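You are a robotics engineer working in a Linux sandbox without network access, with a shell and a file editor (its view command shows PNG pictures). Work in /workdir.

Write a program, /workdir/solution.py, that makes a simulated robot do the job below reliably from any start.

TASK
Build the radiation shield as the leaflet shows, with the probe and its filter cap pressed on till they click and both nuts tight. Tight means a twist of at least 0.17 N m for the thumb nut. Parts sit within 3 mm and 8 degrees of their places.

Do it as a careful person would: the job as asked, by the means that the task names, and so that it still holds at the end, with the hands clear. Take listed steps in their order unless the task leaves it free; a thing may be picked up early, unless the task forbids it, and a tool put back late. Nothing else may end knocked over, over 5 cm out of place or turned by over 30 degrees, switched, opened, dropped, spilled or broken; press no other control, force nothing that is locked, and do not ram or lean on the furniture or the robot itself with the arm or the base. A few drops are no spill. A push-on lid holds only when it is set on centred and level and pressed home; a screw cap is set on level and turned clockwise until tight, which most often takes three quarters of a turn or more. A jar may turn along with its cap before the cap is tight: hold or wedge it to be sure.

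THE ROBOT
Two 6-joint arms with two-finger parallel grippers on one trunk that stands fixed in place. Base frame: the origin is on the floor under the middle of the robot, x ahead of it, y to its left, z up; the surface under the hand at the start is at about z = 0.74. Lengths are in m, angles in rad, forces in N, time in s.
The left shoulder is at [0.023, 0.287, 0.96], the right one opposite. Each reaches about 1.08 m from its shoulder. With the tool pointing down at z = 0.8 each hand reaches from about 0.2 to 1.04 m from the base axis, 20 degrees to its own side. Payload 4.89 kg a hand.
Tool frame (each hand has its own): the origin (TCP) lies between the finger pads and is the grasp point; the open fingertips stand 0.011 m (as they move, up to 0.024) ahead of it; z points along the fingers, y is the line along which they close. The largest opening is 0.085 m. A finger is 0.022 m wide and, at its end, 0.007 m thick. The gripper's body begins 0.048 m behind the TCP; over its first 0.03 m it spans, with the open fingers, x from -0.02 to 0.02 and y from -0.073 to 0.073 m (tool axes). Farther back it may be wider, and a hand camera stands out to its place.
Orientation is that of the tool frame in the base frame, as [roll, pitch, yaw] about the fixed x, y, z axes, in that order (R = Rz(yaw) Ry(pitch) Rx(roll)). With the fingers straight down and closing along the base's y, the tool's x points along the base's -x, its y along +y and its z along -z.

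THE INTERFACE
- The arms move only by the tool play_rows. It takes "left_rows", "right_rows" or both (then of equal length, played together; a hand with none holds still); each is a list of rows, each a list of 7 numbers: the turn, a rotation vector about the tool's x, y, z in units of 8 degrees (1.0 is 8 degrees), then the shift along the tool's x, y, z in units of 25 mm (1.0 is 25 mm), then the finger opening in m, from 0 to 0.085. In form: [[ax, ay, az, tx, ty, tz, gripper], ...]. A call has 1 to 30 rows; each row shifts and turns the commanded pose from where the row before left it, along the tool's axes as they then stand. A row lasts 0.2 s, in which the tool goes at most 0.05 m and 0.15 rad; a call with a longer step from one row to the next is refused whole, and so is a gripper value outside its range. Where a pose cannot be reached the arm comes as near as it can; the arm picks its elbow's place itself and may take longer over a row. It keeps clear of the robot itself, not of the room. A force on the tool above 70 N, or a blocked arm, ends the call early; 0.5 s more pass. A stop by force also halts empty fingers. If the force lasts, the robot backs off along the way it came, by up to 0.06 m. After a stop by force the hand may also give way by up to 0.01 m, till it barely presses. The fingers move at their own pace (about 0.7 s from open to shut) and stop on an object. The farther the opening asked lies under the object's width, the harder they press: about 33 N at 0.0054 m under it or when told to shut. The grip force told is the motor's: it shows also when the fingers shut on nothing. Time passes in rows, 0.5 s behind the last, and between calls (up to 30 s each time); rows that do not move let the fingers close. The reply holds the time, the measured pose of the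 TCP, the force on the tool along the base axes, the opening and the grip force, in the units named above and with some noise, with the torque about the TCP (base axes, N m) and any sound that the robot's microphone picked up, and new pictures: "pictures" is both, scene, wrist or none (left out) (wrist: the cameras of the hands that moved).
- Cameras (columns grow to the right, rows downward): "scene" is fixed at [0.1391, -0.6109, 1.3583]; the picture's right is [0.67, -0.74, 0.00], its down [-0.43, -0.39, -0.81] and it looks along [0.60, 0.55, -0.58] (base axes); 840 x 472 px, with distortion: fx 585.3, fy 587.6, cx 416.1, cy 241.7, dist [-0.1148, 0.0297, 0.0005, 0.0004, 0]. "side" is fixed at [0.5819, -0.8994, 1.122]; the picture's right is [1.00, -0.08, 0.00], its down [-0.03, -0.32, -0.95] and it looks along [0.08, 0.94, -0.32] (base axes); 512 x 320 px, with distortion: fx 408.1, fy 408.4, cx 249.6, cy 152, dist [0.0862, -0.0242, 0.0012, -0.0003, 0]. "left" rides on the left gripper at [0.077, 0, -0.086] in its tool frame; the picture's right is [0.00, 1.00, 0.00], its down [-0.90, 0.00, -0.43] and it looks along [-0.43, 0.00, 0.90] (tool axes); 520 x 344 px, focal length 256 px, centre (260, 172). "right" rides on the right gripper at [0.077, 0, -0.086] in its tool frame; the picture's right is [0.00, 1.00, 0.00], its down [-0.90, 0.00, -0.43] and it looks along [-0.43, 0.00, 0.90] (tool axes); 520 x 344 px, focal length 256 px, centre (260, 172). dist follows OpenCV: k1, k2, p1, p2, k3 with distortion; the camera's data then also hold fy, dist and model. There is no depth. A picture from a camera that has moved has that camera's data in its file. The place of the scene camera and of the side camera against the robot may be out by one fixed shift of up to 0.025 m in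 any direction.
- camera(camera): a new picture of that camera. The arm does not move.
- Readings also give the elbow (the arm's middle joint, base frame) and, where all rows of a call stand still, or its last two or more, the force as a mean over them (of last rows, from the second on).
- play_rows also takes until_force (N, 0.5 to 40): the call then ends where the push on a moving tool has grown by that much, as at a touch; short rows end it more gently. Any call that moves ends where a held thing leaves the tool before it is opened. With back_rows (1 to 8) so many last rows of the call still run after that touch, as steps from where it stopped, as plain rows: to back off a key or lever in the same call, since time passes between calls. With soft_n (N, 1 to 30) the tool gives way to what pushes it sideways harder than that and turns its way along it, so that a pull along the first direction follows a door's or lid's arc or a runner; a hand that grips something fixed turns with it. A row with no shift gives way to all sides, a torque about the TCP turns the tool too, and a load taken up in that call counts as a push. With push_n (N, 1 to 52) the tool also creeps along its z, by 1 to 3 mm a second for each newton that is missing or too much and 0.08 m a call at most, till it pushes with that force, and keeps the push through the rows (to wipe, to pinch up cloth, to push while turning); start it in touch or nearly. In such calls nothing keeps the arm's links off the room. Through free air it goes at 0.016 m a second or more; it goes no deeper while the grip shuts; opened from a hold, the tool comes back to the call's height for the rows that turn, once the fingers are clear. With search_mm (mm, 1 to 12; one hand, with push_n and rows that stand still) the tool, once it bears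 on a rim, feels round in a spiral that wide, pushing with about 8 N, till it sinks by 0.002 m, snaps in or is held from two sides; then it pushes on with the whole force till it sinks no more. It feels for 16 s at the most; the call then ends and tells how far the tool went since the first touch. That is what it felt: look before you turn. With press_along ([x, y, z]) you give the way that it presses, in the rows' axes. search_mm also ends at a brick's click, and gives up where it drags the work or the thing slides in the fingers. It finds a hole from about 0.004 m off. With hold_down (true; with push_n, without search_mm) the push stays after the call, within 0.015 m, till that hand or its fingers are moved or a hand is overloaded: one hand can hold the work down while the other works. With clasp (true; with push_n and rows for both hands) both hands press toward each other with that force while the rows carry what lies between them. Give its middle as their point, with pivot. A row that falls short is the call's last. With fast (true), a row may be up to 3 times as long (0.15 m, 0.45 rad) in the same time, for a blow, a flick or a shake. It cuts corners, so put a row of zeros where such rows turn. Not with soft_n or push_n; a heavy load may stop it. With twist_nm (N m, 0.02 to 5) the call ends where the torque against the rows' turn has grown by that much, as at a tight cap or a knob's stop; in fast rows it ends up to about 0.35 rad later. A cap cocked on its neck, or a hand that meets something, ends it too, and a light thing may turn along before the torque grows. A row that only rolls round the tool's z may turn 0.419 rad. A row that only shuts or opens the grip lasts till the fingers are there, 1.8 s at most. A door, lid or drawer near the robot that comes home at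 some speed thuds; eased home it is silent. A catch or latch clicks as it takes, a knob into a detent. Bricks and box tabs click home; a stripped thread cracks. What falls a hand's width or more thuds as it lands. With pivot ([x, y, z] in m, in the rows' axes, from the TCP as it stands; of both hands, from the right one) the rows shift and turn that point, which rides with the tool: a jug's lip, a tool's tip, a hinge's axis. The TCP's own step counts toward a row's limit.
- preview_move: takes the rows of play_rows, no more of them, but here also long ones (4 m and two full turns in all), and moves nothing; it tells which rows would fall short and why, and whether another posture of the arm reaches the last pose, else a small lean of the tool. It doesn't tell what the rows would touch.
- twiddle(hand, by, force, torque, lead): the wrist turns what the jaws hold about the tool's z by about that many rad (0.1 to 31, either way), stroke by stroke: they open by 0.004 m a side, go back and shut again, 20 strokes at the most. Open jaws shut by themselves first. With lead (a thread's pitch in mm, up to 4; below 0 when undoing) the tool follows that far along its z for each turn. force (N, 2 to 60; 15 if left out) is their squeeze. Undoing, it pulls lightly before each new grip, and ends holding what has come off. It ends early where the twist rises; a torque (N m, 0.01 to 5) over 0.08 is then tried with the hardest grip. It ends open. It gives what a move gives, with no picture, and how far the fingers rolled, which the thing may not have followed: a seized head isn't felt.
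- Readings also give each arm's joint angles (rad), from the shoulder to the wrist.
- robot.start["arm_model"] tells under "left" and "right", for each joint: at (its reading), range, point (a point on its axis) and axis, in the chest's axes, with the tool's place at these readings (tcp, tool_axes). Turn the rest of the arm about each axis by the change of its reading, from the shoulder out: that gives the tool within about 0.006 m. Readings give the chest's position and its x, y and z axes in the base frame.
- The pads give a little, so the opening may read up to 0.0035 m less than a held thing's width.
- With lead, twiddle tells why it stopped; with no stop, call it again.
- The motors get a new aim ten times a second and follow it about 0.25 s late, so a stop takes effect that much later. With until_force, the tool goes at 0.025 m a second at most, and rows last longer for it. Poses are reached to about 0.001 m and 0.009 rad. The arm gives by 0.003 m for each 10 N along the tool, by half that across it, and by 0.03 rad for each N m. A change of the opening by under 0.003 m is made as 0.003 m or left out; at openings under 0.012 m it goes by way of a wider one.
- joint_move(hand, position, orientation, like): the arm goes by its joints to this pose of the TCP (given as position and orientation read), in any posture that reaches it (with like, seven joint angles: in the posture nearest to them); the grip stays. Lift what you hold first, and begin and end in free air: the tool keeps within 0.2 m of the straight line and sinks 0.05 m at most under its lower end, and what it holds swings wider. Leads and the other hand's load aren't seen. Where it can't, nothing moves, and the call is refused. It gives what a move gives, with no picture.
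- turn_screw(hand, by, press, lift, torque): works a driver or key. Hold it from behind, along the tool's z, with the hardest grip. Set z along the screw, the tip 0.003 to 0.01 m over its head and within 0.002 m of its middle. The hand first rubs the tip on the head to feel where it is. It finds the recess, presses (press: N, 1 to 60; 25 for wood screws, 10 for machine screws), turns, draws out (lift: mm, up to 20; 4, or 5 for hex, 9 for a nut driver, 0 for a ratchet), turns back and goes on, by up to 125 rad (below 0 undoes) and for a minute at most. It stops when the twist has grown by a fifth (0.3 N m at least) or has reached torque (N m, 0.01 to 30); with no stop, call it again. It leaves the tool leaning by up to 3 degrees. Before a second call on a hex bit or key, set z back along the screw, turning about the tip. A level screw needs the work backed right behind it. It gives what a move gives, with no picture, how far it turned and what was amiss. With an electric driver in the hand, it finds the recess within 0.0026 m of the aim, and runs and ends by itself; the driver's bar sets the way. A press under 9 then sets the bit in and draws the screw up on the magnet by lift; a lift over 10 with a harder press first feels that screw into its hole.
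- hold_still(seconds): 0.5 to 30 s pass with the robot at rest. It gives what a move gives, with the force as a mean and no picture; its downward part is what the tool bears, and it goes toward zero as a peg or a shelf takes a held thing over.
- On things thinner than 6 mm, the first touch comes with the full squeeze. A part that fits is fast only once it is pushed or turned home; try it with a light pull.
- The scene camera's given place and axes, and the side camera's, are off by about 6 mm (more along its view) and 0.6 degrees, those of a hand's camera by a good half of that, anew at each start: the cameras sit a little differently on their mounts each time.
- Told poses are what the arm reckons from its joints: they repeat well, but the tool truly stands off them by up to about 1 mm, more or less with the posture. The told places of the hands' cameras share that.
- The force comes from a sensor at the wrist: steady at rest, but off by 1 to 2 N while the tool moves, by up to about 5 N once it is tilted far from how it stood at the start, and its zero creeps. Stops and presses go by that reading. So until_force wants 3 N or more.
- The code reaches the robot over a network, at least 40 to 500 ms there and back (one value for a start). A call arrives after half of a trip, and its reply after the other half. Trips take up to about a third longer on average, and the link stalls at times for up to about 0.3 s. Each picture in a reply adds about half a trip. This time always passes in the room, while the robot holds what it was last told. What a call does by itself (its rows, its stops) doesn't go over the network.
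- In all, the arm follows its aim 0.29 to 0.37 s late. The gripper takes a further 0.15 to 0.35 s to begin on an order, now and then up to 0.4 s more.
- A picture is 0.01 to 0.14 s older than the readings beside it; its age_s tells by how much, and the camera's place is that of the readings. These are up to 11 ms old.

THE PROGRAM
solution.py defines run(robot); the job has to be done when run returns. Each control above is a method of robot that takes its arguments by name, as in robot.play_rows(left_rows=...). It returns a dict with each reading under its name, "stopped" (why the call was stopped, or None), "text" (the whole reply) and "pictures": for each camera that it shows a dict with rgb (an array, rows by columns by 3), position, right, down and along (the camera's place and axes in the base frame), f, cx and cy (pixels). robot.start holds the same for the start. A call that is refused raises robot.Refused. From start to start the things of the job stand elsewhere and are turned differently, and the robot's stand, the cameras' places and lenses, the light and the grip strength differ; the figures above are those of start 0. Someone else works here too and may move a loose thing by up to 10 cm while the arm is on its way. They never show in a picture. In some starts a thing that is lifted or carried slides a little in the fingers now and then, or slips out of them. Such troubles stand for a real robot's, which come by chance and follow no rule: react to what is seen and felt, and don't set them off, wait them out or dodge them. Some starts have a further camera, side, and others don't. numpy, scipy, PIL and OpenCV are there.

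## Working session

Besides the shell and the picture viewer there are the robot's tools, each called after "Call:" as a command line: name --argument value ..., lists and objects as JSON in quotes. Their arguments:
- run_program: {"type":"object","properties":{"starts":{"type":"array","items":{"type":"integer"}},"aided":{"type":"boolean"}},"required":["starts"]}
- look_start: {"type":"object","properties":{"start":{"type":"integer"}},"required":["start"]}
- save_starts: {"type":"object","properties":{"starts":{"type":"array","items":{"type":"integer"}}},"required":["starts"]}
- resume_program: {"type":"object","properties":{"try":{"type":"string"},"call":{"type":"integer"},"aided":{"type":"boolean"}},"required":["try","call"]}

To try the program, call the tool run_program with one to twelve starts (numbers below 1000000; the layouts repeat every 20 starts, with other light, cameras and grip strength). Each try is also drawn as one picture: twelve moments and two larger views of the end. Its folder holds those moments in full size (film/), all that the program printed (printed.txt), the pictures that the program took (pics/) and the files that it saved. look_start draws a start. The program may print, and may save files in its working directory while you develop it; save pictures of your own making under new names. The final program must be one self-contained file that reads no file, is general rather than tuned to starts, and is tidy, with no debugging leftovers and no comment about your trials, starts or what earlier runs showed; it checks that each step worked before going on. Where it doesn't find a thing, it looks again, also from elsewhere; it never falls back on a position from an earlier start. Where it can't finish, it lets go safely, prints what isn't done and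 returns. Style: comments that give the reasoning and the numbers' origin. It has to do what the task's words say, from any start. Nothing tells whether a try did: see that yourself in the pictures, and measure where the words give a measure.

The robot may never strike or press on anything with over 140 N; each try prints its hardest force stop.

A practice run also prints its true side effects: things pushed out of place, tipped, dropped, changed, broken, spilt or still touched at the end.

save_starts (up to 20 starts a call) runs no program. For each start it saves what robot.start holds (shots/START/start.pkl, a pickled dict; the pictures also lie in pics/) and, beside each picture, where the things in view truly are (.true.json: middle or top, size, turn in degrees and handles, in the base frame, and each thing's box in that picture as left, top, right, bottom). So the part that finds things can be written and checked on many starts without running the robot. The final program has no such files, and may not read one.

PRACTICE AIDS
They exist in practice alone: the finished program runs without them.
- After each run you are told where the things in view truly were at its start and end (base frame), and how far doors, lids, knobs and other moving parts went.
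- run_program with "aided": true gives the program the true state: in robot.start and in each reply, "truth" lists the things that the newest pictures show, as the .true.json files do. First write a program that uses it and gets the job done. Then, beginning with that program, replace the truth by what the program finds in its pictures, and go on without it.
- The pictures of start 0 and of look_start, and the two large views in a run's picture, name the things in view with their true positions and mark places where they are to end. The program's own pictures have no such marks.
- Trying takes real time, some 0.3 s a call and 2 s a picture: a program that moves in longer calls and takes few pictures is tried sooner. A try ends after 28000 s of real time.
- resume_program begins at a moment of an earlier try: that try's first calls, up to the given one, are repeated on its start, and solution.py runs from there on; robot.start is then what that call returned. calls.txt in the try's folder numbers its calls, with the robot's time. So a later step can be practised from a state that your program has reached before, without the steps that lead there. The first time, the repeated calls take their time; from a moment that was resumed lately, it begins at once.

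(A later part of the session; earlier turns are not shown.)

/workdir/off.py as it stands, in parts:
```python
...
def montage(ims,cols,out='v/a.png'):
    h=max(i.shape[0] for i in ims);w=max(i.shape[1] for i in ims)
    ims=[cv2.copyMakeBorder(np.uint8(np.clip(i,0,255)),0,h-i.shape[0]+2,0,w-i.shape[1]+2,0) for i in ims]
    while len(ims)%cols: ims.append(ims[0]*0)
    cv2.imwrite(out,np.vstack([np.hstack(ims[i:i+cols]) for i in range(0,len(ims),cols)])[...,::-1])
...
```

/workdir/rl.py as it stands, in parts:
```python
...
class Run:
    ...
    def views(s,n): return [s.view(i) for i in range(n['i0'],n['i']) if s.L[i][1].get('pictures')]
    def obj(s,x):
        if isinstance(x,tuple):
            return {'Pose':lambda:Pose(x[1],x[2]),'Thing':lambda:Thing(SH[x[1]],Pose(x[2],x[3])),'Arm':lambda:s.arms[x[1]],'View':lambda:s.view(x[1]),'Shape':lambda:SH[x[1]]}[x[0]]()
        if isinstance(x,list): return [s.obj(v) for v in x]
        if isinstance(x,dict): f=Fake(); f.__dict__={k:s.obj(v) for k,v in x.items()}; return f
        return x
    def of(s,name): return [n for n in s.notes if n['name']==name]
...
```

Call:
run_program --starts '[101,103,106,109,111,113,114,115,116,218,202,207]' --aided true

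```text
start 101: the program ran to its end; ended at 1617 s after 403 calls; force stops 0; side effects: none; picture: runs/015_start101/film.png
truly, at the start (base frame, m): rod spacer middle [0.351, -0.394, 0.747], turned -135.0 degrees; rod spacer middle [0.364, -0.126, 0.757], turned -49.0 degrees; louvre plate middle [0.411, 0.29, 0.757], turned -166.0 degrees; rod spacer middle [0.479, -0.323, 0.757], turned -55.0 degrees; rod spacer middle [0.51, -0.234, 0.757], turned 70.0 degrees; louvre plate middle [0.399, -0.007, 0.757], turned 142.0 degrees; rod spacer middle [0.51, -0.291, 0.757], turned -52.0 degrees; rod spacer middle [0.372, -0.272, 0.757], turned -34.0 degrees; louvre plate middle [0.595, 0.23, 0.757], turned -90.0 degrees; rod spacer middle [0.392, -0.235, 0.757], turned -53.0 degrees; rod spacer middle [0.443, -0.308, 0.757], turned -32.0 degrees; louvre plate middle [0.595, 0.085, 0.757], turned -90.0 degrees; rod spacer middle [0.578, -0.314, 0.757], turned 3.0 degrees; rod spacer middle [0.484, -0.444, 0.747], turned 88.0 degrees; shield roof middle [0.595, -0.22, 0.763], turned -90.0 degrees; air probe middle [0.399, -0.45, 0.748], turned 99.0 degrees
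truly, at the end (base frame, m): rod spacer middle [0.551, -0.092, 0.801], turned -91.0 degrees; rod spacer middle [0.551, -0.092, 0.767], turned -49.0 degrees; louvre plate middle [0.55, -0.059, 0.821], turned 90.0 degrees; rod spacer middle [0.55, -0.026, 0.818], turned -9.0 degrees; rod spacer middle [0.55, -0.092, 0.835], turned 85.0 degrees; louvre plate middle [0.551, -0.058, 0.77], turned 90.0 degrees; rod spacer middle [0.55, -0.026, 0.767], turned 16.0 degrees; rod spacer middle [0.551, -0.092, 0.784], turned -10.0 degrees; louvre plate middle [0.551, -0.058, 0.804], turned -90.0 degrees; rod spacer middle [0.551, -0.026, 0.784], turned -24.0 degrees; rod spacer middle [0.551, -0.092, 0.818], turned -18.0 degrees; louvre plate middle [0.551, -0.059, 0.787], turned -90.0 degrees; rod spacer middle [0.551, -0.027, 0.835], turned 32.0 degrees; rod spacer middle [0.551, -0.026, 0.801], turned 119.0 degrees; shield roof middle [0.551, -0.06, 0.844], turned -90.0 degrees; air probe middle [0.551, -0.059, 0.786], turned 0.0 degrees
Trouble with the probe: no probe was found.
The shield is built.
end sim 1617 real 3471 cpu 150

start 103: the program ran to its end; ended at 1628 s after 392 calls; force stops 0; side effects: none; picture: runs/015_start103/film.png
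truly, at the start (base frame, m): rod spacer middle [0.364, -0.339, 0.757], turned 118.0 degrees; rod spacer middle [0.386, -0.162, 0.757], turned 124.0 degrees; louvre plate middle [0.414, 0.36, 0.756], turned 125.0 degrees; rod spacer middle [0.37, -0.266, 0.757], turned -169.0 degrees; rod spacer middle [0.366, -0.38, 0.747], turned -11.0 degrees; louvre plate middle [0.38, 0.085, 0.757], turned 132.0 degrees; rod spacer middle [0.51, -0.294, 0.757], turned -46.0 degrees; rod spacer middle [0.45, -0.232, 0.757], turned 57.0 degrees; louvre plate middle [0.644, 0.29, 0.757], turned -35.0 degrees; rod spacer middle [0.391, -0.238, 0.757], turned -84.0 degrees; rod spacer middle [0.52, -0.238, 0.757], turned 162.0 degrees; louvre plate middle [0.595, 0.135, 0.757], turned -90.0 degrees; rod spacer middle [0.377, -0.408, 0.747], turned 17.0 degrees; rod spacer middle [0.561, -0.409, 0.747], turned -43.0 degrees; shield roof middle [0.611, -0.15, 0.763], turned 101.0 degrees; air probe middle [0.583, -0.256, 0.758], turned 37.0 degrees
truly, at the end (base frame, m): rod spacer middle [0.549, 0.024, 0.784], turned -177.0 degrees; rod spacer middle [0.549, 0.024, 0.767], turned 152.0 degrees; louvre plate middle [0.55, -0.01, 0.821], turned 90.0 degrees; rod spacer middle [0.549, -0.042, 0.818], turned -125.0 degrees; rod spacer middle [0.55, 0.023, 0.835], turned 49.0 degrees; louvre plate middle [0.55, -0.009, 0.787], turned 90.0 degrees; rod spacer middle [0.55, -0.042, 0.784], turned 5.0 degrees; rod spacer middle [0.55, -0.042, 0.767], turned 98.0 degrees; louvre plate middle [0.549, -0.009, 0.804], turned -89.0 degrees; rod spacer middle [0.55, 0.024, 0.801], turned -52.0 degrees; rod spacer middle [0.55, -0.043, 0.801], turned -152.0 degrees; louvre plate middle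 [0.55, -0.009, 0.77], turned -90.0 degrees; rod spacer middle [0.549, -0.042, 0.835], turned 61.0 degrees; rod spacer middle [0.549, 0.024, 0.818], turned -15.0 degrees; shield roof middle [0.55, -0.01, 0.844], turned 90.0 degrees; air probe middle [0.55, -0.009, 0.786], turned -104.0 degrees
The shield is built.
end sim 1628 real 3593 cpu 134

start 106: the program ran to its end; ended at 1692 s after 399 calls; force stops 0; side effects: none; picture: runs/015_start106/film.png
truly, at the start (base frame, m): rod spacer middle [0.701, 0.016, 0.757], turned -173.0 degrees; rod spacer middle [0.403, -0.089, 0.747], turned -45.0 degrees; louvre plate middle [0.476, 0.354, 0.756], turned -66.0 degrees; rod spacer middle [0.727, -0.247, 0.757], turned 52.0 degrees; rod spacer middle [0.514, -0.19, 0.757], turned -123.0 degrees; louvre plate middle [0.442, 0.132, 0.757], turned 162.0 degrees; rod spacer middle [0.484, -0.324, 0.757], turned -178.0 degrees; rod spacer middle [0.439, -0.32, 0.757], turned -141.0 degrees; louvre plate middle [0.652, 0.287, 0.757], turned -73.0 degrees; rod spacer middle [0.435, -0.247, 0.757], turned 173.0 degrees; rod spacer middle [0.506, -0.285, 0.757], turned -47.0 degrees; louvre plate middle [0.645, 0.135, 0.757], turned -90.0 degrees; rod spacer middle [0.561, -0.225, 0.757], turned -27.0 degrees; rod spacer middle [0.761, -0.362, 0.747], turned -110.0 degrees; shield roof middle [0.645, -0.17, 0.763], turned -90.0 degrees; air probe middle [0.682, -0.273, 0.758], turned 135.0 degrees
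truly, at the end (base frame, m): rod spacer middle [0.6, 0.023, 0.835], turned -29.0 degrees; louvre plate middle [0.601, -0.009, 0.821], turned -89.0 degrees; rod spacer middle [0.6, 0.023, 0.818], turned 97.0 degrees; rod spacer middle [0.599, 0.023, 0.784], turned -84.0 degrees; louvre plate middle [0.6, -0.009, 0.787], turned 91.0 degrees; rod spacer middle [0.601, -0.042, 0.818], turned -133.0 degrees; rod spacer middle [0.601, -0.042, 0.801], turned -93.0 degrees; louvre plate middle [0.6, -0.009, 0.804], turned -89.0 degrees; rod spacer middle [0.6, -0.042, 0.784], turned -143.0 degrees; rod spacer middle [0.6, 0.023, 0.801], turned 0.0 degrees; louvre plate middle [0.599, -0.01, 0.77], turned -89.0 degrees; rod spacer middle [0.6, 0.024, 0.767], turned 15.0 degrees; rod spacer middle [0.6, -0.042, 0.835], turned -80.0 degrees; shield roof middle [0.6, -0.01, 0.844], turned -89.0 degrees; air probe middle [0.6, -0.01, 0.787], turned -164.0 degrees; filter cap middle [0.6, -0.01, 0.81], turned 92.0 degrees
Trouble with the filter cap: a pose was out of reach.
The shield is built.
end sim 1692 real 3853 cpu 141

start 109: the program ran to its end; ended at 1722 s after 429 calls; force stops 0; side effects: none; picture: runs/015_start109/film.png
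truly, at the start (base frame, m): rod spacer middle [0.578, 0.011, 0.757], turned 12.0 degrees; rod spacer middle [0.535, 0.019, 0.757], turned -8.0 degrees; louvre plate middle [0.313, 0.311, 0.757], turned 94.0 degrees; rod spacer middle [0.341, -0.323, 0.757], turned 66.0 degrees; rod spacer middle [0.285, -0.19, 0.757], turned 8.0 degrees; louvre plate middle [0.295, 0.157, 0.757], turned 115.0 degrees; rod spacer middle [0.557, -0.277, 0.757], turned 142.0 degrees; rod spacer middle [0.293, -0.362, 0.757], turned 57.0 degrees; louvre plate middle [0.552, 0.29, 0.757], turned -70.0 degrees; rod spacer middle [0.44, -0.193, 0.757], turned -139.0 degrees; rod spacer middle [0.35, -0.198, 0.757], turned 85.0 degrees; louvre plate middle [0.495, 0.135, 0.757], turned -90.0 degrees; rod spacer middle [0.299, -0.225, 0.757], turned -49.0 degrees; rod spacer middle [0.542, -0.322, 0.757], turned -153.0 degrees; shield roof middle [0.521, -0.143, 0.763], turned -179.0 degrees; air probe middle [0.405, -0.264, 0.758], turned 103.0 degrees
truly, at the end (base frame, m): rod spacer middle [0.45, -0.043, 0.801], turned -1.0 degrees; rod spacer middle [0.45, 0.023, 0.801], turned 28.0 degrees; louvre plate middle [0.45, -0.009, 0.821], turned 90.0 degrees; rod spacer middle [0.449, 0.023, 0.835], turned 121.0 degrees; rod spacer middle [0.449, -0.043, 0.818], turned 41.0 degrees; louvre plate middle [0.45, -0.01, 0.787], turned 90.0 degrees; rod spacer middle [0.45, -0.043, 0.784], turned 169.0 degrees; rod spacer middle [0.45, -0.043, 0.767], turned 125.0 degrees; louvre plate middle [0.45, -0.01, 0.804], turned -90.0 degrees; rod spacer middle [0.449, 0.023, 0.767], turned -103.0 degrees; rod spacer middle [0.449, -0.043, 0.835], turned 103.0 degrees; louvre plate middle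 [0.45, -0.009, 0.77], turned -90.0 degrees; rod spacer middle [0.449, 0.023, 0.818], turned -17.0 degrees; rod spacer middle [0.449, 0.023, 0.784], turned -102.0 degrees; shield roof middle [0.45, -0.011, 0.844], turned -90.0 degrees; air probe middle [0.45, -0.01, 0.786], turned 90.0 degrees
Trouble with the filter cap: the held thing left the tool.
Trouble with the right spacer under louvre plate 1: the held thing left the tool.
The shield is built.
end sim 1722 real 3589 cpu 189

start 111: the program ran to its end; ended at 1580 s after 386 calls; force stops 0; side effects: none; picture: runs/015_start111/film.png
truly, at the start (base frame, m): rod spacer middle [0.808, -0.058, 0.757], turned 99.0 degrees; rod spacer middle [0.576, -0.038, 0.757], turned -149.0 degrees; louvre plate middle [0.562, 0.328, 0.757], turned -6.0 degrees; rod spacer middle [0.529, -0.309, 0.757], turned 11.0 degrees; rod spacer middle [0.636, -0.228, 0.757], turned 120.0 degrees; louvre plate middle [0.537, 0.108, 0.757], turned -35.0 degrees; rod spacer middle [0.564, -0.21, 0.757], turned 12.0 degrees; rod spacer middle [0.842, -0.186, 0.746], turned -93.0 degrees; louvre plate middle [0.745, 0.28, 0.757], turned -90.0 degrees; rod spacer middle [0.526, -0.218, 0.757], turned -127.0 degrees; rod spacer middle [0.622, -0.194, 0.757], turned 18.0 degrees; louvre plate middle [0.691, 0.151, 0.757], turned -180.0 degrees; rod spacer middle [0.654, -0.185, 0.757], turned 108.0 degrees; rod spacer middle [0.861, -0.286, 0.747], turned -118.0 degrees; shield roof middle [0.745, -0.17, 0.763], turned -90.0 degrees; air probe middle [0.525, -0.343, 0.758], turned -20.0 degrees
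truly, at the end (base frame, m): rod spacer middle [0.7, -0.042, 0.767], turned 150.0 degrees; rod spacer middle [0.699, 0.024, 0.767], turned -137.0 degrees; louvre plate middle [0.7, -0.008, 0.804], turned -91.0 degrees; rod spacer middle [0.699, -0.042, 0.784], turned 46.0 degrees; rod spacer middle [0.699, -0.042, 0.818], turned 135.0 degrees; louvre plate middle [0.7, -0.009, 0.787], turned -90.0 degrees; rod spacer middle [0.699, -0.042, 0.801], turned 43.0 degrees; rod spacer middle [0.7, 0.024, 0.835], turned 76.0 degrees; louvre plate middle [0.7, -0.009, 0.821], turned -90.0 degrees; rod spacer middle [0.7, 0.024, 0.801], turned -96.0 degrees; rod spacer middle [0.699, -0.042, 0.835], turned 31.0 degrees; louvre plate middle [0.699, -0.01, 0.77], turned 90.0 degrees; rod spacer middle [0.7, 0.024, 0.818], turned 137.0 degrees; rod spacer middle [0.7, 0.023, 0.784], turned -72.0 degrees; shield roof middle [0.699, -0.01, 0.844], turned -90.0 degrees; air probe middle [0.7, -0.009, 0.786], turned -74.0 degrees
The shield is built.
end sim 1580 real 3495 cpu 131

start 113: the program did not end by itself; ended at 123 s after 39 calls; force stops 0; side effects: none; picture: runs/015_start113/film.png
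truly, at the start (base frame, m): rod spacer middle [0.916, -0.049, 0.757], turned 136.0 degrees; rod spacer middle [0.762, -0.143, 0.757], turned -109.0 degrees; louvre plate middle [0.728, 0.361, 0.755], turned -164.0 degrees; rod spacer middle [0.629, -0.325, 0.757], turned -123.0 degrees; rod spacer middle [0.761, -0.222, 0.757], turned 32.0 degrees; louvre plate middle [0.649, -0.033, 0.757], turned -173.0 degrees; rod spacer middle [0.824, -0.259, 0.757], turned -15.0 degrees; rod spacer middle [0.659, -0.285, 0.757], turned 139.0 degrees; louvre plate middle [0.925, 0.287, 0.757], turned -1.0 degrees; rod spacer middle [0.779, -0.275, 0.757], turned -81.0 degrees; rod spacer middle [0.925, -0.196, 0.757], turned -58.0 degrees; louvre plate middle [0.802, 0.138, 0.757], turned 112.0 degrees; rod spacer middle [0.624, -0.364, 0.757], turned 58.0 degrees; rod spacer middle [0.742, -0.391, 0.747], turned 93.0 degrees; shield roof middle [0.845, -0.17, 0.763], turned -90.0 degrees; air probe middle [0.887, -0.275, 0.758], turned 132.0 degrees
truly, at the end (base frame, m): rod spacer middle [0.916, -0.049, 0.757], turned 136.0 degrees; rod spacer middle [0.762, -0.143, 0.757], turned -109.0 degrees; louvre plate middle [0.728, 0.361, 0.755], turned -164.0 degrees; rod spacer middle [0.629, -0.325, 0.757], turned -123.0 degrees; rod spacer middle [0.761, -0.222, 0.757], turned 32.0 degrees; louvre plate middle [0.649, -0.033, 0.757], turned -173.0 degrees; rod spacer middle [0.824, -0.259, 0.757], turned -15.0 degrees; rod spacer middle [0.659, -0.285, 0.757], turned 139.0 degrees; louvre plate middle [0.925, 0.287, 0.757], turned -1.0 degrees; rod spacer middle [0.779, -0.275, 0.757], turned -81.0 degrees; rod spacer middle [0.925, -0.196, 0.757], turned -58.0 degrees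; louvre plate middle [0.802, 0.138, 0.757], turned 112.0 degrees; rod spacer middle [0.624, -0.364, 0.757], turned 58.0 degrees; rod spacer middle [0.742, -0.391, 0.747], turned 93.0 degrees; shield roof middle [0.845, -0.17, 0.763], turned -90.0 degrees; air probe middle [0.887, -0.275, 0.758], turned 132.0 degrees

start 114: the program did not end by itself; ended at 124 s after 39 calls; force stops 0; side effects: none; picture: runs/015_start114/film.png
truly, at the start (base frame, m): rod spacer middle [0.493, -0.304, 0.746], turned 90.0 degrees; rod spacer middle [0.821, 0.114, 0.757], turned 36.0 degrees; louvre plate middle [0.569, 0.313, 0.757], turned -179.0 degrees; rod spacer middle [0.57, -0.291, 0.757], turned 166.0 degrees; rod spacer middle [0.566, -0.227, 0.757], turned 118.0 degrees; louvre plate middle [0.553, 0.105, 0.757], turned -109.0 degrees; rod spacer middle [0.546, -0.418, 0.747], turned 83.0 degrees; rod spacer middle [0.524, -0.265, 0.757], turned 14.0 degrees; louvre plate middle [0.767, 0.236, 0.757], turned -126.0 degrees; rod spacer middle [0.538, -0.175, 0.757], turned 114.0 degrees; rod spacer middle [0.65, -0.2, 0.757], turned -15.0 degrees; louvre plate middle [0.545, -0.048, 0.757], turned -179.0 degrees; rod spacer middle [0.654, -0.245, 0.757], turned -39.0 degrees; rod spacer middle [0.594, -0.41, 0.747], turned 134.0 degrees; shield roof middle [0.745, -0.17, 0.763], turned -90.0 degrees; air probe middle [0.531, -0.208, 0.758], turned 10.0 degrees
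truly, at the end (base frame, m): rod spacer middle [0.493, -0.304, 0.746], turned 90.0 degrees; rod spacer middle [0.821, 0.114, 0.757], turned 36.0 degrees; louvre plate middle [0.569, 0.313, 0.757], turned -179.0 degrees; rod spacer middle [0.57, -0.291, 0.757], turned 166.0 degrees; rod spacer middle [0.566, -0.227, 0.757], turned 118.0 degrees; louvre plate middle [0.553, 0.105, 0.757], turned -109.0 degrees; rod spacer middle [0.546, -0.418, 0.747], turned 83.0 degrees; rod spacer middle [0.524, -0.265, 0.757], turned 14.0 degrees; louvre plate middle [0.767, 0.236, 0.757], turned -126.0 degrees; rod spacer middle [0.538, -0.175, 0.757], turned 114.0 degrees; rod spacer middle [0.65, -0.2, 0.757], turned -15.0 degrees; louvre plate middle [0.545, -0.048, 0.757], turned -179.0 degrees; rod spacer middle [0.654, -0.245, 0.757], turned -39.0 degrees; rod spacer middle [0.594, -0.41, 0.747], turned 134.0 degrees; shield roof middle [0.745, -0.17, 0.763], turned -90.0 degrees; air probe middle [0.531, -0.208, 0.758], turned 10.0 degrees

start 115: the program ran to its end; ended at 1086 s after 276 calls; force stops 0; side effects: none; picture: runs/015_start115/film.png
truly, at the start (base frame, m): rod spacer middle [0.589, -0.131, 0.747], turned 155.0 degrees; rod spacer middle [0.251, -0.297, 0.747], turned -17.0 degrees; louvre plate middle [0.342, 0.307, 0.757], turned -173.0 degrees; rod spacer middle [0.374, -0.275, 0.757], turned -92.0 degrees; rod spacer middle [0.407, -0.247, 0.757], turned -171.0 degrees; louvre plate middle [0.303, 0.075, 0.757], turned 113.0 degrees; rod spacer middle [0.291, -0.392, 0.747], turned 48.0 degrees; rod spacer middle [0.37, -0.301, 0.757], turned 176.0 degrees; louvre plate middle [0.563, 0.291, 0.757], turned -93.0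 degrees; rod spacer middle [0.369, -0.248, 0.757], turned 89.0 degrees; rod spacer middle [0.379, -0.185, 0.757], turned -93.0 degrees; louvre plate middle [0.495, 0.135, 0.757], turned -90.0 degrees; rod spacer middle [0.296, -0.226, 0.757], turned -50.0 degrees; rod spacer middle [0.59, -0.349, 0.747], turned -1.0 degrees; shield roof middle [0.495, -0.17, 0.763], turned -90.0 degrees; air probe middle [0.618, -0.248, 0.748], turned -173.0 degrees
truly, at the end (base frame, m): rod spacer middle [0.589, -0.131, 0.747], turned 155.0 degrees; rod spacer middle [0.251, -0.297, 0.747], turned -17.0 degrees; louvre plate middle [0.342, 0.307, 0.757], turned -173.0 degrees; rod spacer middle [0.374, -0.275, 0.757], turned -92.0 degrees; rod spacer middle [0.407, -0.247, 0.757], turned -171.0 degrees; louvre plate middle [0.45, -0.009, 0.77], turned 89.0 degrees; rod spacer middle [0.291, -0.392, 0.747], turned 48.0 degrees; rod spacer middle [0.37, -0.301, 0.757], turned 176.0 degrees; louvre plate middle [0.563, 0.291, 0.757], turned -93.0 degrees; rod spacer middle [0.369, -0.248, 0.757], turned 89.0 degrees; rod spacer middle [0.45, -0.042, 0.767], turned -55.0 degrees; louvre plate middle [0.495, 0.135, 0.757], turned -90.0 degrees; rod spacer middle [0.45, 0.023, 0.767], turned -17.0 degrees; rod spacer middle [0.59, -0.349, 0.747], turned -1.0 degrees; shield roof middle [0.495, -0.17, 0.763], turned -90.0 degrees; air probe middle [0.45, -0.01, 0.787], turned -82.0 degrees
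Trouble with the probe: no probe was found.
Trouble with the probe: the grip missed the probe.
Trouble with louvre plate 1: the louvre plate has shifted in the hand.
Trouble with louvre plate 1: no louvre plate was found.
Trouble with louvre plate 1: the louvre plate is not where it was let go.
Trouble with louvre plate 1: no louvre plate was found.
Trouble with louvre plate 1: no louvre plate was found.
Trouble with louvre plate 1: no louvre plate was found.
Not done: louvre plate 1, the right spacer under louvre plate 2, the left spacer under louvre plate 2, louvre plate 2, t
end sim 1086 real 1410 cpu 173

start 116: the program ran to its end; ended at 1620 s after 404 calls; force stops 0; side effects: none; picture: runs/015_start116/film.png
truly, at the start (base frame, m): rod spacer middle [0.603, -0.082, 0.757], turned -170.0 degrees; rod spacer middle [0.324, 0.148, 0.757], turned -161.0 degrees; louvre plate middle [0.384, 0.313, 0.757], turned -59.0 degrees; rod spacer middle [0.332, -0.351, 0.757], turned 72.0 degrees; rod spacer middle [0.62, -0.251, 0.757], turned -98.0 degrees; louvre plate middle [0.345, 0.04, 0.757], turned -20.0 degrees; rod spacer middle [0.343, -0.283, 0.757], turned -2.0 degrees; rod spacer middle [0.392, -0.306, 0.757], turned 111.0 degrees; louvre plate middle [0.576, 0.287, 0.757], turned -111.0 degrees; rod spacer middle [0.395, -0.223, 0.757], turned 178.0 degrees; rod spacer middle [0.59, -0.186, 0.757], turned -114.0 degrees; louvre plate middle [0.545, 0.135, 0.757], turned -90.0 degrees; rod spacer middle [0.359, -0.221, 0.757], turned 52.0 degrees; rod spacer middle [0.56, -0.322, 0.757], turned 179.0 degrees; shield roof middle [0.509, -0.154, 0.763], turned 176.0 degrees; air probe middle [0.52, -0.258, 0.758], turned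 105.0 degrees
truly, at the end (base frame, m): louvre plate middle [0.5, -0.01, 0.787], turned -90.0 degrees; louvre plate middle [0.5, -0.01, 0.804], turned -90.0 degrees; louvre plate middle [0.5, -0.01, 0.821], turned -90.0 degrees; louvre plate middle [0.501, -0.01, 0.77], turned -90.0 degrees; shield roof middle [0.5, -0.011, 0.844], turned -90.0 degrees; air probe middle [0.501, -0.01, 0.787], turned -76.0 degrees; filter cap middle [0.501, -0.01, 0.81], turned 94.0 degrees; thumb nut middle [0.5, -0.043, 0.855], turned -84.0 degrees; thumb nut middle [0.501, 0.023, 0.855], turned -34.0 degrees; wire brush middle [0.15, -0.68, 0.87], turned 180.0 degrees; base plate middle [0.15, -0.85, 0.856], turned -180.0 degrees; orange t-shirt middle [0.683, 0.513, 0.784], its own corners (two of the hem, then the upper outer ends) [[0.674, 0.607, 0.744], [0.702, 0.503, 0.742], [0.554, 0.594, 0.752], [0.742, 0.582, 0.741]], the middle of its top edge [0.65, 0.403, 0.744], 12% lying open
The shield is built.
end sim 1620 real 3731 cpu 142

start 218: the program ran to its end; ended at 1988 s after 477 calls; force stops 0; side effects: none; picture: runs/015_start218/film.png
truly, at the start (base frame, m): rod spacer middle [0.364, -0.086, 0.757], turned -103.0 degrees; rod spacer middle [0.397, -0.117, 0.757], turned 71.0 degrees; louvre plate middle [0.483, 0.243, 0.757], turned -161.0 degrees; rod spacer middle [0.698, -0.235, 0.746], turned -94.0 degrees; rod spacer middle [0.394, -0.326, 0.757], turned -175.0 degrees; louvre plate middle [0.396, 0.025, 0.757], turned 46.0 degrees; rod spacer middle [0.37, -0.456, 0.747], turned 114.0 degrees; rod spacer middle [0.374, -0.226, 0.757], turned -58.0 degrees; louvre plate middle [0.683, 0.239, 0.757], turned 172.0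 degrees; rod spacer middle [0.516, -0.298, 0.757], turned 121.0 degrees; rod spacer middle [0.625, -0.312, 0.757], turned 69.0 degrees; louvre plate middle [0.639, 0.091, 0.757], turned -115.0 degrees; rod spacer middle [0.432, -0.236, 0.757], turned -56.0 degrees; rod spacer middle [0.655, -0.437, 0.746], turned 2.0 degrees; shield roof middle [0.595, -0.22, 0.763], turned -90.0 degrees; air probe middle [0.438, -0.33, 0.758], turned 46.0 degrees
truly, at the end (base frame, m): rod spacer middle [0.551, -0.026, 0.801], turned -90.0 degrees; rod spacer middle [0.549, -0.093, 0.801], turned 88.0 degrees; louvre plate middle [0.551, -0.059, 0.77], turned 89.0 degrees; rod spacer middle [0.549, -0.092, 0.835], turned -91.0 degrees; rod spacer middle [0.55, -0.093, 0.784], turned -143.0 degrees; louvre plate middle [0.55, -0.059, 0.787], turned 89.0 degrees; rod spacer middle [0.549, -0.092, 0.818], turned -173.0 degrees; rod spacer middle [0.55, -0.093, 0.767], turned -36.0 degrees; louvre plate middle [0.551, -0.059, 0.821], turned 89.0 degrees; rod spacer middle [0.551, -0.026, 0.818], turned 166.0 degrees; rod spacer middle [0.551, -0.026, 0.767], turned 116.0 degrees; louvre plate middle [0.55, -0.06, 0.804], turned -90.0 degrees; rod spacer middle [0.55, -0.027, 0.784], turned -30.0 degrees; rod spacer middle [0.55, -0.027, 0.835], turned -180.0 degrees; shield roof middle [0.551, -0.06, 0.844], turned -91.0 degrees; air probe middle [0.55, -0.06, 0.786], turned 90.0 degrees
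Trouble with the filter cap: the held thing left the tool.
Trouble with the right thumb nut: the held thing left the tool.
The shield is built.
end sim 1988 real 4240 cpu 179

start 202: the program ran to its end; ended at 472 s after 125 calls; force stops 0; side effects: none; picture: runs/015_start202/film.png
truly, at the start (base frame, m): rod spacer middle [0.718, -0.001, 0.757], turned -135.0 degrees; rod spacer middle [0.442, -0.093, 0.757], turned -17.0 degrees; louvre plate middle [0.488, 0.261, 0.757], turned 14.0 degrees; rod spacer middle [0.426, -0.453, 0.747], turned 99.0 degrees; rod spacer middle [0.556, -0.236, 0.757], turned -90.0 degrees; louvre plate middle [0.476, 0.101, 0.757], turned 2.0 degrees; rod spacer middle [0.566, -0.341, 0.757], turned 41.0 degrees; rod spacer middle [0.443, -0.353, 0.757], turned -76.0 degrees; louvre plate middle [0.645, 0.23, 0.757], turned -90.0 degrees; rod spacer middle [0.422, -0.384, 0.757], turned 7.0 degrees; rod spacer middle [0.495, -0.321, 0.757], turned 149.0 degrees; louvre plate middle [0.645, 0.085, 0.757], turned -90.0 degrees; rod spacer middle [0.444, -0.314, 0.757], turned 75.0 degrees; rod spacer middle [0.671, -0.414, 0.757], turned -106.0 degrees; shield roof middle [0.645, -0.22, 0.763], turned -90.0 degrees; air probe middle [0.556, -0.31, 0.758], turned -25.0 degrees
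truly, at the end (base frame, m): rod spacer middle [0.6, -0.027, 0.767], turned -143.0 degrees; rod spacer middle [0.601, -0.093, 0.767], turned -22.0 degrees; louvre plate middle [0.6, -0.06, 0.77], turned -90.0 degrees; rod spacer middle [0.426, -0.453, 0.747], turned 99.0 degrees; rod spacer middle [0.556, -0.236, 0.757], turned -90.0 degrees; louvre plate middle [0.476, 0.101, 0.757], turned 2.0 degrees; rod spacer middle [0.566, -0.341, 0.757], turned 41.0 degrees; rod spacer middle [0.443, -0.353, 0.757], turned -76.0 degrees; louvre plate middle [0.645, 0.23, 0.757], turned -90.0 degrees; rod spacer middle [0.422, -0.384, 0.757], turned 7.0 degrees; rod spacer middle [0.495, -0.321, 0.757], turned 149.0 degrees; louvre plate middle [0.615, 0.096, 0.757], turned -90.0 degrees; rod spacer middle [0.444, -0.314, 0.757], turned 75.0 degrees; rod spacer middle [0.671, -0.414, 0.757], turned -106.0 degrees; shield roof middle [0.645, -0.22, 0.763], turned -90.0 degrees; air probe middle [0.558, -0.311, 0.758], turned -55.0 degrees
The shield is built.
end sim 472 real 757 cpu 75

start 207: the program ran to its end; ended at 982 s after 241 calls; force stops 0; side effects: none; picture: runs/015_start207/film.png
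truly, at the start (base frame, m): rod spacer middle [0.301, -0.259, 0.747], turned 20.0 degrees; rod spacer middle [0.595, 0.047, 0.757], turned 38.0 degrees; louvre plate middle [0.403, 0.335, 0.757], turned 91.0 degrees; rod spacer middle [0.452, -0.296, 0.757], turned 114.0 degrees; rod spacer middle [0.504, -0.253, 0.757], turned -34.0 degrees; louvre plate middle [0.339, 0.103, 0.757], turned 126.0 degrees; rod spacer middle [0.624, -0.225, 0.757], turned 1.0 degrees; rod spacer middle [0.617, -0.272, 0.757], turned 45.0 degrees; louvre plate middle [0.556, 0.271, 0.757], turned 86.0 degrees; rod spacer middle [0.327, -0.324, 0.757], turned 55.0 degrees; rod spacer middle [0.361, -0.219, 0.757], turned -101.0 degrees; louvre plate middle [0.545, 0.135, 0.757], turned -90.0 degrees; rod spacer middle [0.382, -0.189, 0.757], turned -168.0 degrees; rod spacer middle [0.529, -0.416, 0.747], turned -87.0 degrees; shield roof middle [0.536, -0.164, 0.763], turned 102.0 degrees; air probe middle [0.317, -0.186, 0.758], turned 41.0 degrees
truly, at the end (base frame, m): rod spacer middle [0.301, -0.259, 0.747], turned 20.0 degrees; rod spacer middle [0.595, 0.047, 0.757], turned 38.0 degrees; louvre plate middle [0.403, 0.335, 0.757], turned 91.0 degrees; rod spacer middle [0.501, 0.024, 0.767], turned 145.0 degrees; rod spacer middle [0.504, -0.253, 0.757], turned -34.0 degrees; louvre plate middle [0.339, 0.103, 0.757], turned 126.0 degrees; rod spacer middle [0.624, -0.225, 0.757], turned 1.0 degrees; rod spacer middle [0.617, -0.272, 0.757], turned 45.0 degrees; louvre plate middle [0.556, 0.271, 0.757], turned 86.0 degrees; rod spacer middle [0.501, -0.042, 0.767], turned 87.0 degrees; rod spacer middle [0.361, -0.219, 0.757], turned -101.0 degrees; louvre plate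 middle [0.545, 0.135, 0.757], turned -90.0 degrees; rod spacer middle [0.382, -0.189, 0.757], turned -168.0 degrees; rod spacer middle [0.529, -0.416, 0.747], turned -87.0 degrees; shield roof middle [0.464, -0.164, 0.763], turned -46.0 degrees; air probe middle [0.317, -0.186, 0.758], turned 41.0 degrees
Trouble with louvre plate 1: the grip missed the roof.
Trouble with louvre plate 1: the grip missed the roof.
Trouble with louvre plate 1: the grip missed the roof.
Trouble with louvre plate 1: the grip missed the roof.
Trouble with louvre plate 1: the grip missed the roof.
Trouble with louvre plate 1: the grip missed the roof.
Not done: louvre plate 1.
end sim 982 real 1231 cpu 157
```

```bash
cd /workdir; for s in 113 114; do ls -la runs/015_start$s | head -12; cat runs/015_start$s/printed.txt | tail -5; tail -3 runs/015_start$s/calls.txt; cat runs/015_start$s/dev.txt; done; echo; cat runs/015_start115/dev.txt | cut -c1-170; free -m; nproc; cat /sys/fs/cgroup/memory.max /sys/fs/cgroup/memory.peak /sys/fs/cgroup/memory.events 2>/dev/null
```

```text
total 22280
drwxr-xr-x  4 agent agent     4096 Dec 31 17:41 .
drwxr-xr-x 65 agent agent     4096 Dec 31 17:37 ..
-rw-r--r--  1 agent agent      776 Jan  1  1970 calls.txt
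-rw-r--r--  1 agent agent        0 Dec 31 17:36 dev.txt
drwxr-xr-x  2 agent agent     4096 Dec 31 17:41 film
-rw-r--r--  1 agent agent  1480686 Jan  1  1970 film.png
-rw-r--r--  1 agent agent 21212749 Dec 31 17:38 log.pkl
drwxr-xr-x  2 agent agent     4096 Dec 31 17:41 pics
-rw-r--r--  1 agent agent        0 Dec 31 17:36 printed.txt
-rw-r--r--  1 agent agent    91025 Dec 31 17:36 solution.py
37 115.5 s play_rows
38 119.3 s play_rows
39 122.7 s play_rows
total 22316
drwxr-xr-x  4 agent agent     4096 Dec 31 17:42 .
drwxr-xr-x 65 agent agent     4096 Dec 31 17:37 ..
-rw-r--r--  1 agent agent      776 Jan  1  1970 calls.txt
-rw-r--r--  1 agent agent        0 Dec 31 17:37 dev.txt
drwxr-xr-x  2 agent agent     4096 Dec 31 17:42 film
-rw-r--r--  1 agent agent  1516612 Jan  1  1970 film.png
-rw-r--r--  1 agent agent 21212242 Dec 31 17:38 log.pkl
drwxr-xr-x  2 agent agent     4096 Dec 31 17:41 pics
-rw-r--r--  1 agent agent        0 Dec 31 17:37 printed.txt
-rw-r--r--  1 agent agent    91025 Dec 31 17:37 solution.py
37 116.7 s play_rows
38 120.5 s play_rows
39 124.1 s play_rows

 122 explored [10, 2, 2, 0, 1, 2, 1] [450.2  -9.9 760. ] [array([-0.1, -0.1,  0. ]), array([ 0.1,  0.1, -0. ])]
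 122 Trouble with the probe: no probe was found.
 241 PICK probe right at [ 618. -249.  748.] lean 90 t24>-64 az89 x3 d3 g5 dr0
 247    hover 0.75 [-0.1  0.1  0. ]
 254 Trouble with the probe: the grip missed the probe.
 349 PICK probe right at [ 629. -315.  748.] lean 90 t25>-64 az89 x3 d3 g5 dr0
 355    hover 0.74 [-0.  -0.1  0.1]
 370    sight 0.53 [-0.1  0.2 -0.1] [-0.  0. -0.] 15.6 0.53
 370    base [450.1  -9.9] -0.0 0.65 1
 374    try 0 depth 4.6 short 3.4 [0.2 0.4] [ 2.5  0.8 -2. ]
 390    base [449.9  -9.9] 0.0 0.66 2
 390    built probe [0.1 0.1 5.4] 0.5 [0.59 0.63 0.51] 0 2
 402    #110 heard: snap
 417    base [450.4  -9.6] -0.0 0.67 2
 417    built probe [-0.5  0.1  0.3] 1.4 [0.6  0.61 0.32] 0 2
 425 PICK filter cap right at [ 464. -405.  748.] lean 90 t14>-74 az89 x0 d3 g5 dr5
 431    hover 0.85 [ 0.  -0.1 -0.1]
 448    sight 0.7 [0.1 0.1 0.1] [-0.  0. -0.] 16.0 0.7
 448    base [450.3 -10.1] 0.0 0.73 1
 452    try 0 depth 6.1 short 0.0 [-0.1 -0.1] [ 1.6  1.  -2.2]
 466    base [449.9  -9.9] -0.0 0.63 2
 466    built filter cap [0.7 0.3 0.9] 1.9 [0.73 0.74 0.58] 0 2
 482    #142 heard: snap
 497    base [450.6  -9.7] 0.1 0.66 2
 497    built filter cap [ 0.4  0.  -0.7] 1.4 [0.78 0.77 0.5 ] 0 2
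 504 PICK spacer right at [ 379. -185.  757.] lean 0 t0>0 az45 x0 d5 g5 dr32
 509    hover 0.85 [ 0. -0. -0.]
 519    sight 0.63 [-0.1 -0.1 -0.1] [-0. -0. -0.] 14.0 0.63
 519    base [450.8  -9.5] 0.1 0.74 1
 532    try 0 depth 67.3 short 0.2 [0.1 0.3] [-0.6  0.1  0.4]
 546    base [450.4  -9.9] -0.1 0.65 2
 546    built spacer [0.4 0.4 0.4] 0.8 [0.6  0.47 0.18] 0.16 2
 554 PICK spacer right at [ 296. -226.  757.] lean 0 t0>0 az44 x0 d5 g5 dr32
 559    hover 0.83 [ 0. -0.  0.]
 570    sight 0.62 [-0.3 -0.2 -0.2] [-0. -0. -0.] 14.0 0.62
 570    base [450.3  -9.4] -0.2 0.74 1
 584    try 0 depth 67.2 short 0.3 [0.3 0.1] [-0.3  0.   1.2]
 594    base [450.9  -9.5] 0.1 0.69 2
 594    built spacer [ 0.5  0.  -0.2] 2.0 [0.55 0.35 0.24] 0.17 2
 606 PICK louvre plate left at [303.  75. 757.] lean 2 t2>0 az-89 x0 d4 g5 dr56
 611    hover 0.54 [-0.2  0.1  0.1]
 622    sight 0.29 [-0.  -0.6 -0.2] [0.7 1.6 1. ] 38.0 0.29
 622 Trouble with louvre plate 1: the louvre plate has shifted in the hand.
 699 Trouble with louvre plate 1: no louvre plate was found.
 803 PICK louvre plate left at [303.  75. 757.] lean 2 t2>0 az-89 x0 d4 g5 dr56
 808    hover 0.59 [ 0.1  0.1 -0. ]
 820    sight 0.44 [ 0.6  1.  -0.2] [0.8 1.9 0.7] 37.6 0.44
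 827    try 0 depth 30.8 short -0.5 [0.4 1.1] [-0.1 -0.2  0. ]
 839    base [450.   -9.8] 0.1 0.25 2
 839    built louvre plate [ 0.5 -0.   1.5] 1.3 [0.22 0.21 0.17] 0.21 2
 839 Trouble with louvre plate 1: the louvre plate is not where it was let go.
 910 Trouble with louvre plate 1: no louvre plate was found.
 989 Trouble with louvre plate 1: no louvre plate was found.
1071 Trouble with louvre plate 1: no louvre plate was found.
1086 Not done: louvre plate 1, the right spacer under louvre plate 2, the left spacer under louvre plate 2, louvre plate 2, the right spacer under louvre plate 3, the lef
1086 end sim 1086 real 1410 cpu 173
               total        used        free      shared  buff/cache   available
Mem:            3984         281        3785          13          82        3703
Swap:              0           0           0
2
```

```bash
cd /workdir && cut -c1-170 runs/015_start207/dev.txt; echo; cut -c1-170 runs/015_start202/dev.txt
```

```text
 132 explored [10, 4, 1, 1, 1, 2, 1] [500.2  -9.5 760. ] [array([ 0.1,  0.1, -0. ]), array([-0.1, -0.1,  0. ])]
 132 PICK roof right at [ 536. -163.  764.] lean 0 t0>77 az49 x0 d6 g5 dr0
 172    hover 0.78 [-0.2 -0.7  0.1]
 186    sight 0.62 [0.7 0.2 0.9] [-0.2 -1.4  1. ] 18.9 0.62
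 198    taker 0.43 [-0.2 -0.7  0. ]
 238 FLIPPED
 330 PICK spacer right at [ 327. -324.  756.] lean 0 t-14>-14 az45 x-3 d3 g5 dr27
 337    hover 0.81 [ 0.   0.  -0.1]
 349    sight 0.69 [ 0. -0.  0.] [-0. -0. -0.] 13.6 0.69
 349    base [500.2  -9.4] 0.0 0.85 1
 364    try 0 depth 72.0 short 0.5 [0.7 0.5] [-1.5 -2.9  1.7]
 378    base [500.2  -9.8] -0.0 0.65 2
 378    built spacer [0.7 0.5 0.2] 2.3 [0.61 0.45 0.18] 0.18 2
 386 PICK spacer right at [ 452. -296.  756.] lean 0 t0>0 az29 x0 d4 g5 dr30
 392    hover 0.82 [ 0.1 -0.  -0.1]
 404    sight 0.64 [-0. -0. -0.] [ 0. -0. -0.] 13.9 0.64
 404    base [500.4  -9.4] -0.3 0.71 1
 418    try 0 depth 71.0 short -1.0 [0.3 0.4] [-0.2  0.3  1.1]
 429    base [500.3  -9.2] 0.4 0.71 2
 429    built spacer [0.9 0.2 0.2] 2.0 [0.61 0.41 0.21] 0.2 2
 436 PICK roof right at [ 464. -163.  775.] lean 7 t7>0 az-29 x0 d6 g5 dr48
 441    hover 0.39 [-0.1 -0.2  0. ]
 449 Trouble with louvre plate 1: the grip missed the roof.
 541 PICK roof right at [ 463. -164.  782.] lean 1 t1>0 az0 x0 d6 g5 dr76
 546    hover 0.65 [-0.   0.1  0.1]
 554 Trouble with louvre plate 1: the grip missed the roof.
 646 PICK roof right at [ 464. -164.  780.] lean 3 t2>0 az75 x0 d6 g5 dr0
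 652    hover 0.52 [-0.3 -0.3  0.3]
 660 Trouble with louvre plate 1: the grip missed the roof.
 753 PICK roof right at [ 464. -164.  780.] lean 4 t3>0 az45 x0 d6 g5 dr46
 759    hover 0.38 [-0.4  0.1  0.2]
 767 Trouble with louvre plate 1: the grip missed the roof.
 859 PICK roof right at [ 464. -164.  780.] lean 3 t2>0 az0 x0 d6 g5 dr76
 865    hover 0.41 [-0.4  0.1  0.4]
 873 Trouble with louvre plate 1: the grip missed the roof.
 964 PICK roof right at [ 465. -163.  776.] lean 7 t1>0 az30 x0 d6 g5 dr48
 970    hover 0.42 [-0.1 -0.4 -0. ]
 978 Trouble with louvre plate 1: the grip missed the roof.
 982 Not done: louvre plate 1.
 982 end sim 982 real 1231 cpu 157

 125 explored [10, 4, 1, 1, 1, 2, 1] [600.2 -59.8 760. ] [array([ 0.1, -0.1, -0. ]), array([-0.1,  0.1,  0. ])]
 125 PICK louvre plate left at [645.  85. 757.] lean 0 t0>29 az-132 x0 d4 g5 dr0
 130    hover 0.9 [-0.1  0.7  0.3]
 145    sight 0.76 [ 0.3 -0.3 -0. ] [-0.1 -0.1 -0.1] 37.5 0.76
 154    taker 0.47 [-0.3 -0.5  0.4]
 196 FLIPPED
 296 PICK spacer right at [442. -93. 757.] lean 0 t0>0 az14 x0 d5 g5 dr32
 302    hover 0.83 [ 0.1  0.  -0.1]
 313    sight 0.48 [ 0.  -0.1  0. ] [ 0. -0. -0.] 13.3 0.48
 313    base [600.3 -59.7] 0.1 0.74 1
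 327    try 0 depth 68.0 short -0.5 [0.6 0.1] [-0.1  0.4 -0.2]
 341    base [600.1 -60. ] -0.1 0.63 2
 341    built spacer [0.7 0.  0.2] 1.5 [0.58 0.52 0.19] 0.17 2
 352 PICK spacer right at [718.  -1. 757.] lean 0 t0>0 az29 x0 d5 g5 dr32
 359    hover 0.84 [-0.   0.1 -0.2]
 370    sight 0.58 [-0.1  0.  -0.1] [-0. -0. -0.] 13.9 0.58
 370    base [600.2 -59.6] -0.4 0.67 1
 385    try 0 depth 68.0 short -0.5 [-0.3  0.3] [-0.8  0.1 -0.3]
 396    base [600.5 -59.8] -0.0 0.69 2
 396    built spacer [ 0.3  0.2 -0.3] 2.2 [0.56 0.33 0.21] 0.18 2
 408 PICK louvre plate left at [488. 261. 757.] lean 0 t0>0 az-90 x0 d4 g5 dr10
 414    hover 0.87 [-0.1 -0.   0.1]
 432    sight 0.68 [ 0.1  0.4 -0.4] [-0.2  0.  -0.5] 37.5 0.68
 447    try 0 depth 76.5 short -0.7 [ 0.5 -0.2] [ 0.3 -0.1 -0.6]
 461    base [600.3 -59.9] -0.1 0.63 2
 461    built louvre plate [ 0.4 -0.8 -0.2] 0.2 [0.85 0.85 0.34] 0.56 2
 472 The shield is built.
 472 end sim 472 real 757 cpu 75
```

```bash
cd /workdir && dmesg 2>/dev/null | grep -i -E "oom|killed" | tail -5; cat > t2.py <<'E'
exec(open('rl.py').read())
R=Run('015_115'); ims=[]
V=R.views(R.of('explore')[0]); ims+=[V[3].rgb,V[12].rgb]
ims+=[R.obj(R.of('sight')[4]['before'])[1].rgb]
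ims+=[v.rgb for v in R.views(R.of('find_built')[-1])]
ims+=[R.views(R.of('pick')[0])[0].rgb]
montage(ims,2)
E
python t2.py
```

```text
(no output)
```

View /workdir/v/a.png

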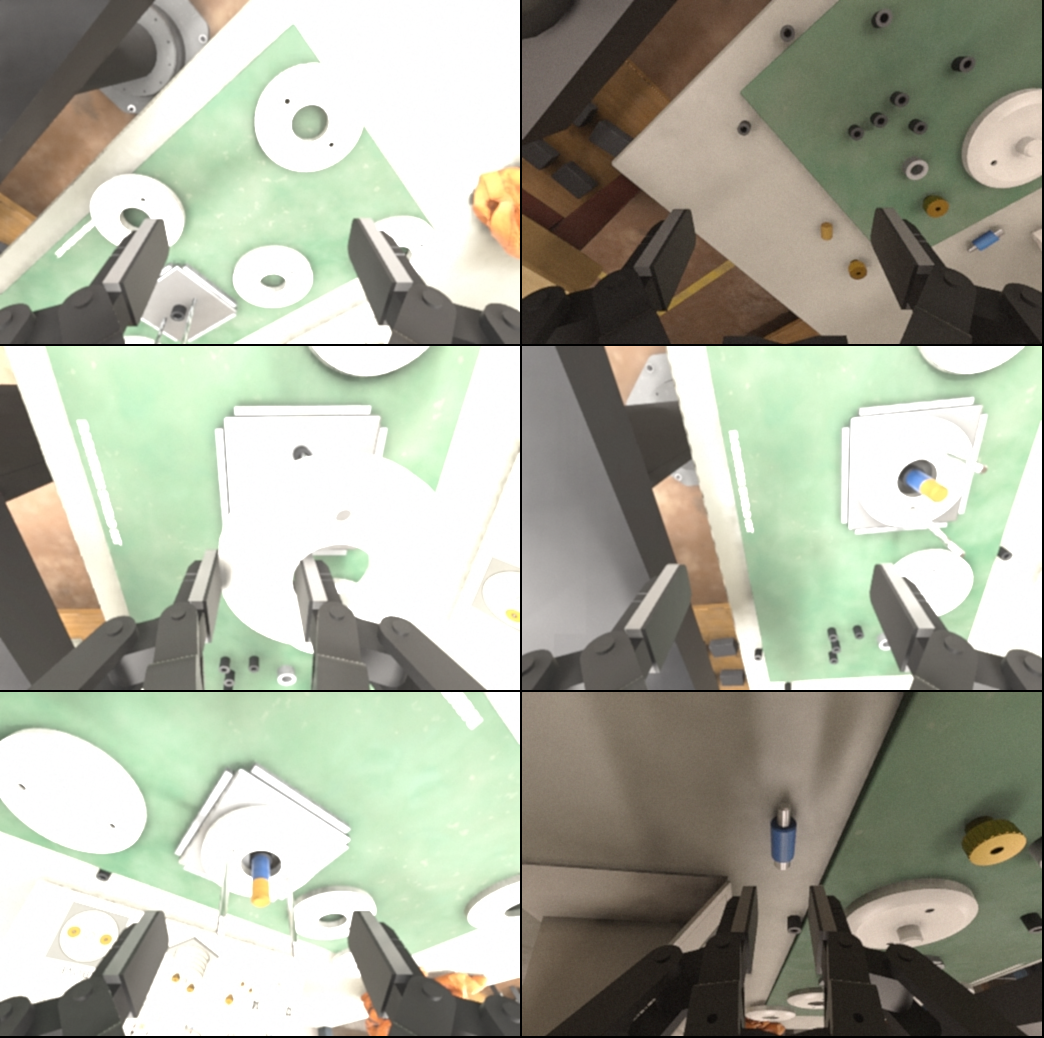

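Call:
save_starts --starts '[1000,1001,1002,1003,1004,1005,1006,1007,1008,1009,1010,1011,1012,1013,1014,1015,1016,1017,1018,1019]'

```text
shots/1000: start.pkl, pics/000_scene.true.json, pics/000_right.true.json, pics/000_left.true.json, pics/000_side.true.json
shots/1001: start.pkl, pics/000_scene.true.json, pics/000_right.true.json, pics/000_left.true.json, pics/000_side.true.json
shots/1002: start.pkl, pics/000_scene.true.json, pics/000_right.true.json, pics/000_left.true.json, pics/000_side.true.json
shots/1003: start.pkl, pics/000_scene.true.json, pics/000_right.true.json, pics/000_left.true.json, pics/000_side.true.json
shots/1004: start.pkl, pics/000_scene.true.json, pics/000_right.true.json, pics/000_left.true.json, pics/000_side.true.json
shots/1005: start.pkl, pics/000_scene.true.json, pics/000_right.true.json, pics/000_left.true.json, pics/000_side.true.json
shots/1006: start.pkl, pics/000_scene.true.json, pics/000_right.true.json, pics/000_left.true.json, pics/000_side.true.json
shots/1007: start.pkl, pics/000_scene.true.json, pics/000_right.true.json, pics/000_left.true.json, pics/000_side.true.json
shots/1008: start.pkl, pics/000_scene.true.json, pics/000_right.true.json, pics/000_left.true.json, pics/000_side.true.json
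shots/1009: start.pkl, pics/000_scene.true.json, pics/000_right.true.json, pics/000_left.true.json, pics/000_side.true.json
shots/1010: start.pkl, pics/000_scene.true.json, pics/000_right.true.json, pics/000_left.true.json, pics/000_side.true.json
shots/1011: start.pkl, pics/000_scene.true.json, pics/000_right.true.json, pics/000_left.true.json, pics/000_side.true.json
shots/1012: start.pkl, pics/000_scene.true.json, pics/000_right.true.json, pics/000_left.true.json, pics/000_side.true.json
shots/1013: start.pkl, pics/000_scene.true.json, pics/000_right.true.json, pics/000_left.true.json, pics/000_side.true.json
shots/1014: start.pkl, pics/000_scene.true.json, pics/000_right.true.json, pics/000_left.true.json, pics/000_side.true.json
shots/1015: start.pkl, pics/000_scene.true.json, pics/000_right.true.json, pics/000_left.true.json, pics/000_side.true.json
shots/1016: start.pkl, pics/000_scene.true.json, pics/000_right.true.json, pics/000_left.true.json, pics/000_side.true.json
shots/1017: start.pkl, pics/000_scene.true.json, pics/000_right.true.json, pics/000_left.true.json, pics/000_side.true.json
shots/1018: start.pkl, pics/000_scene.true.json, pics/000_right.true.json, pics/000_left.true.json, pics/000_side.true.json
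shots/1019: start.pkl, pics/000_scene.true.json, pics/000_right.true.json, pics/000_left.true.json, pics/000_side.true.json
```

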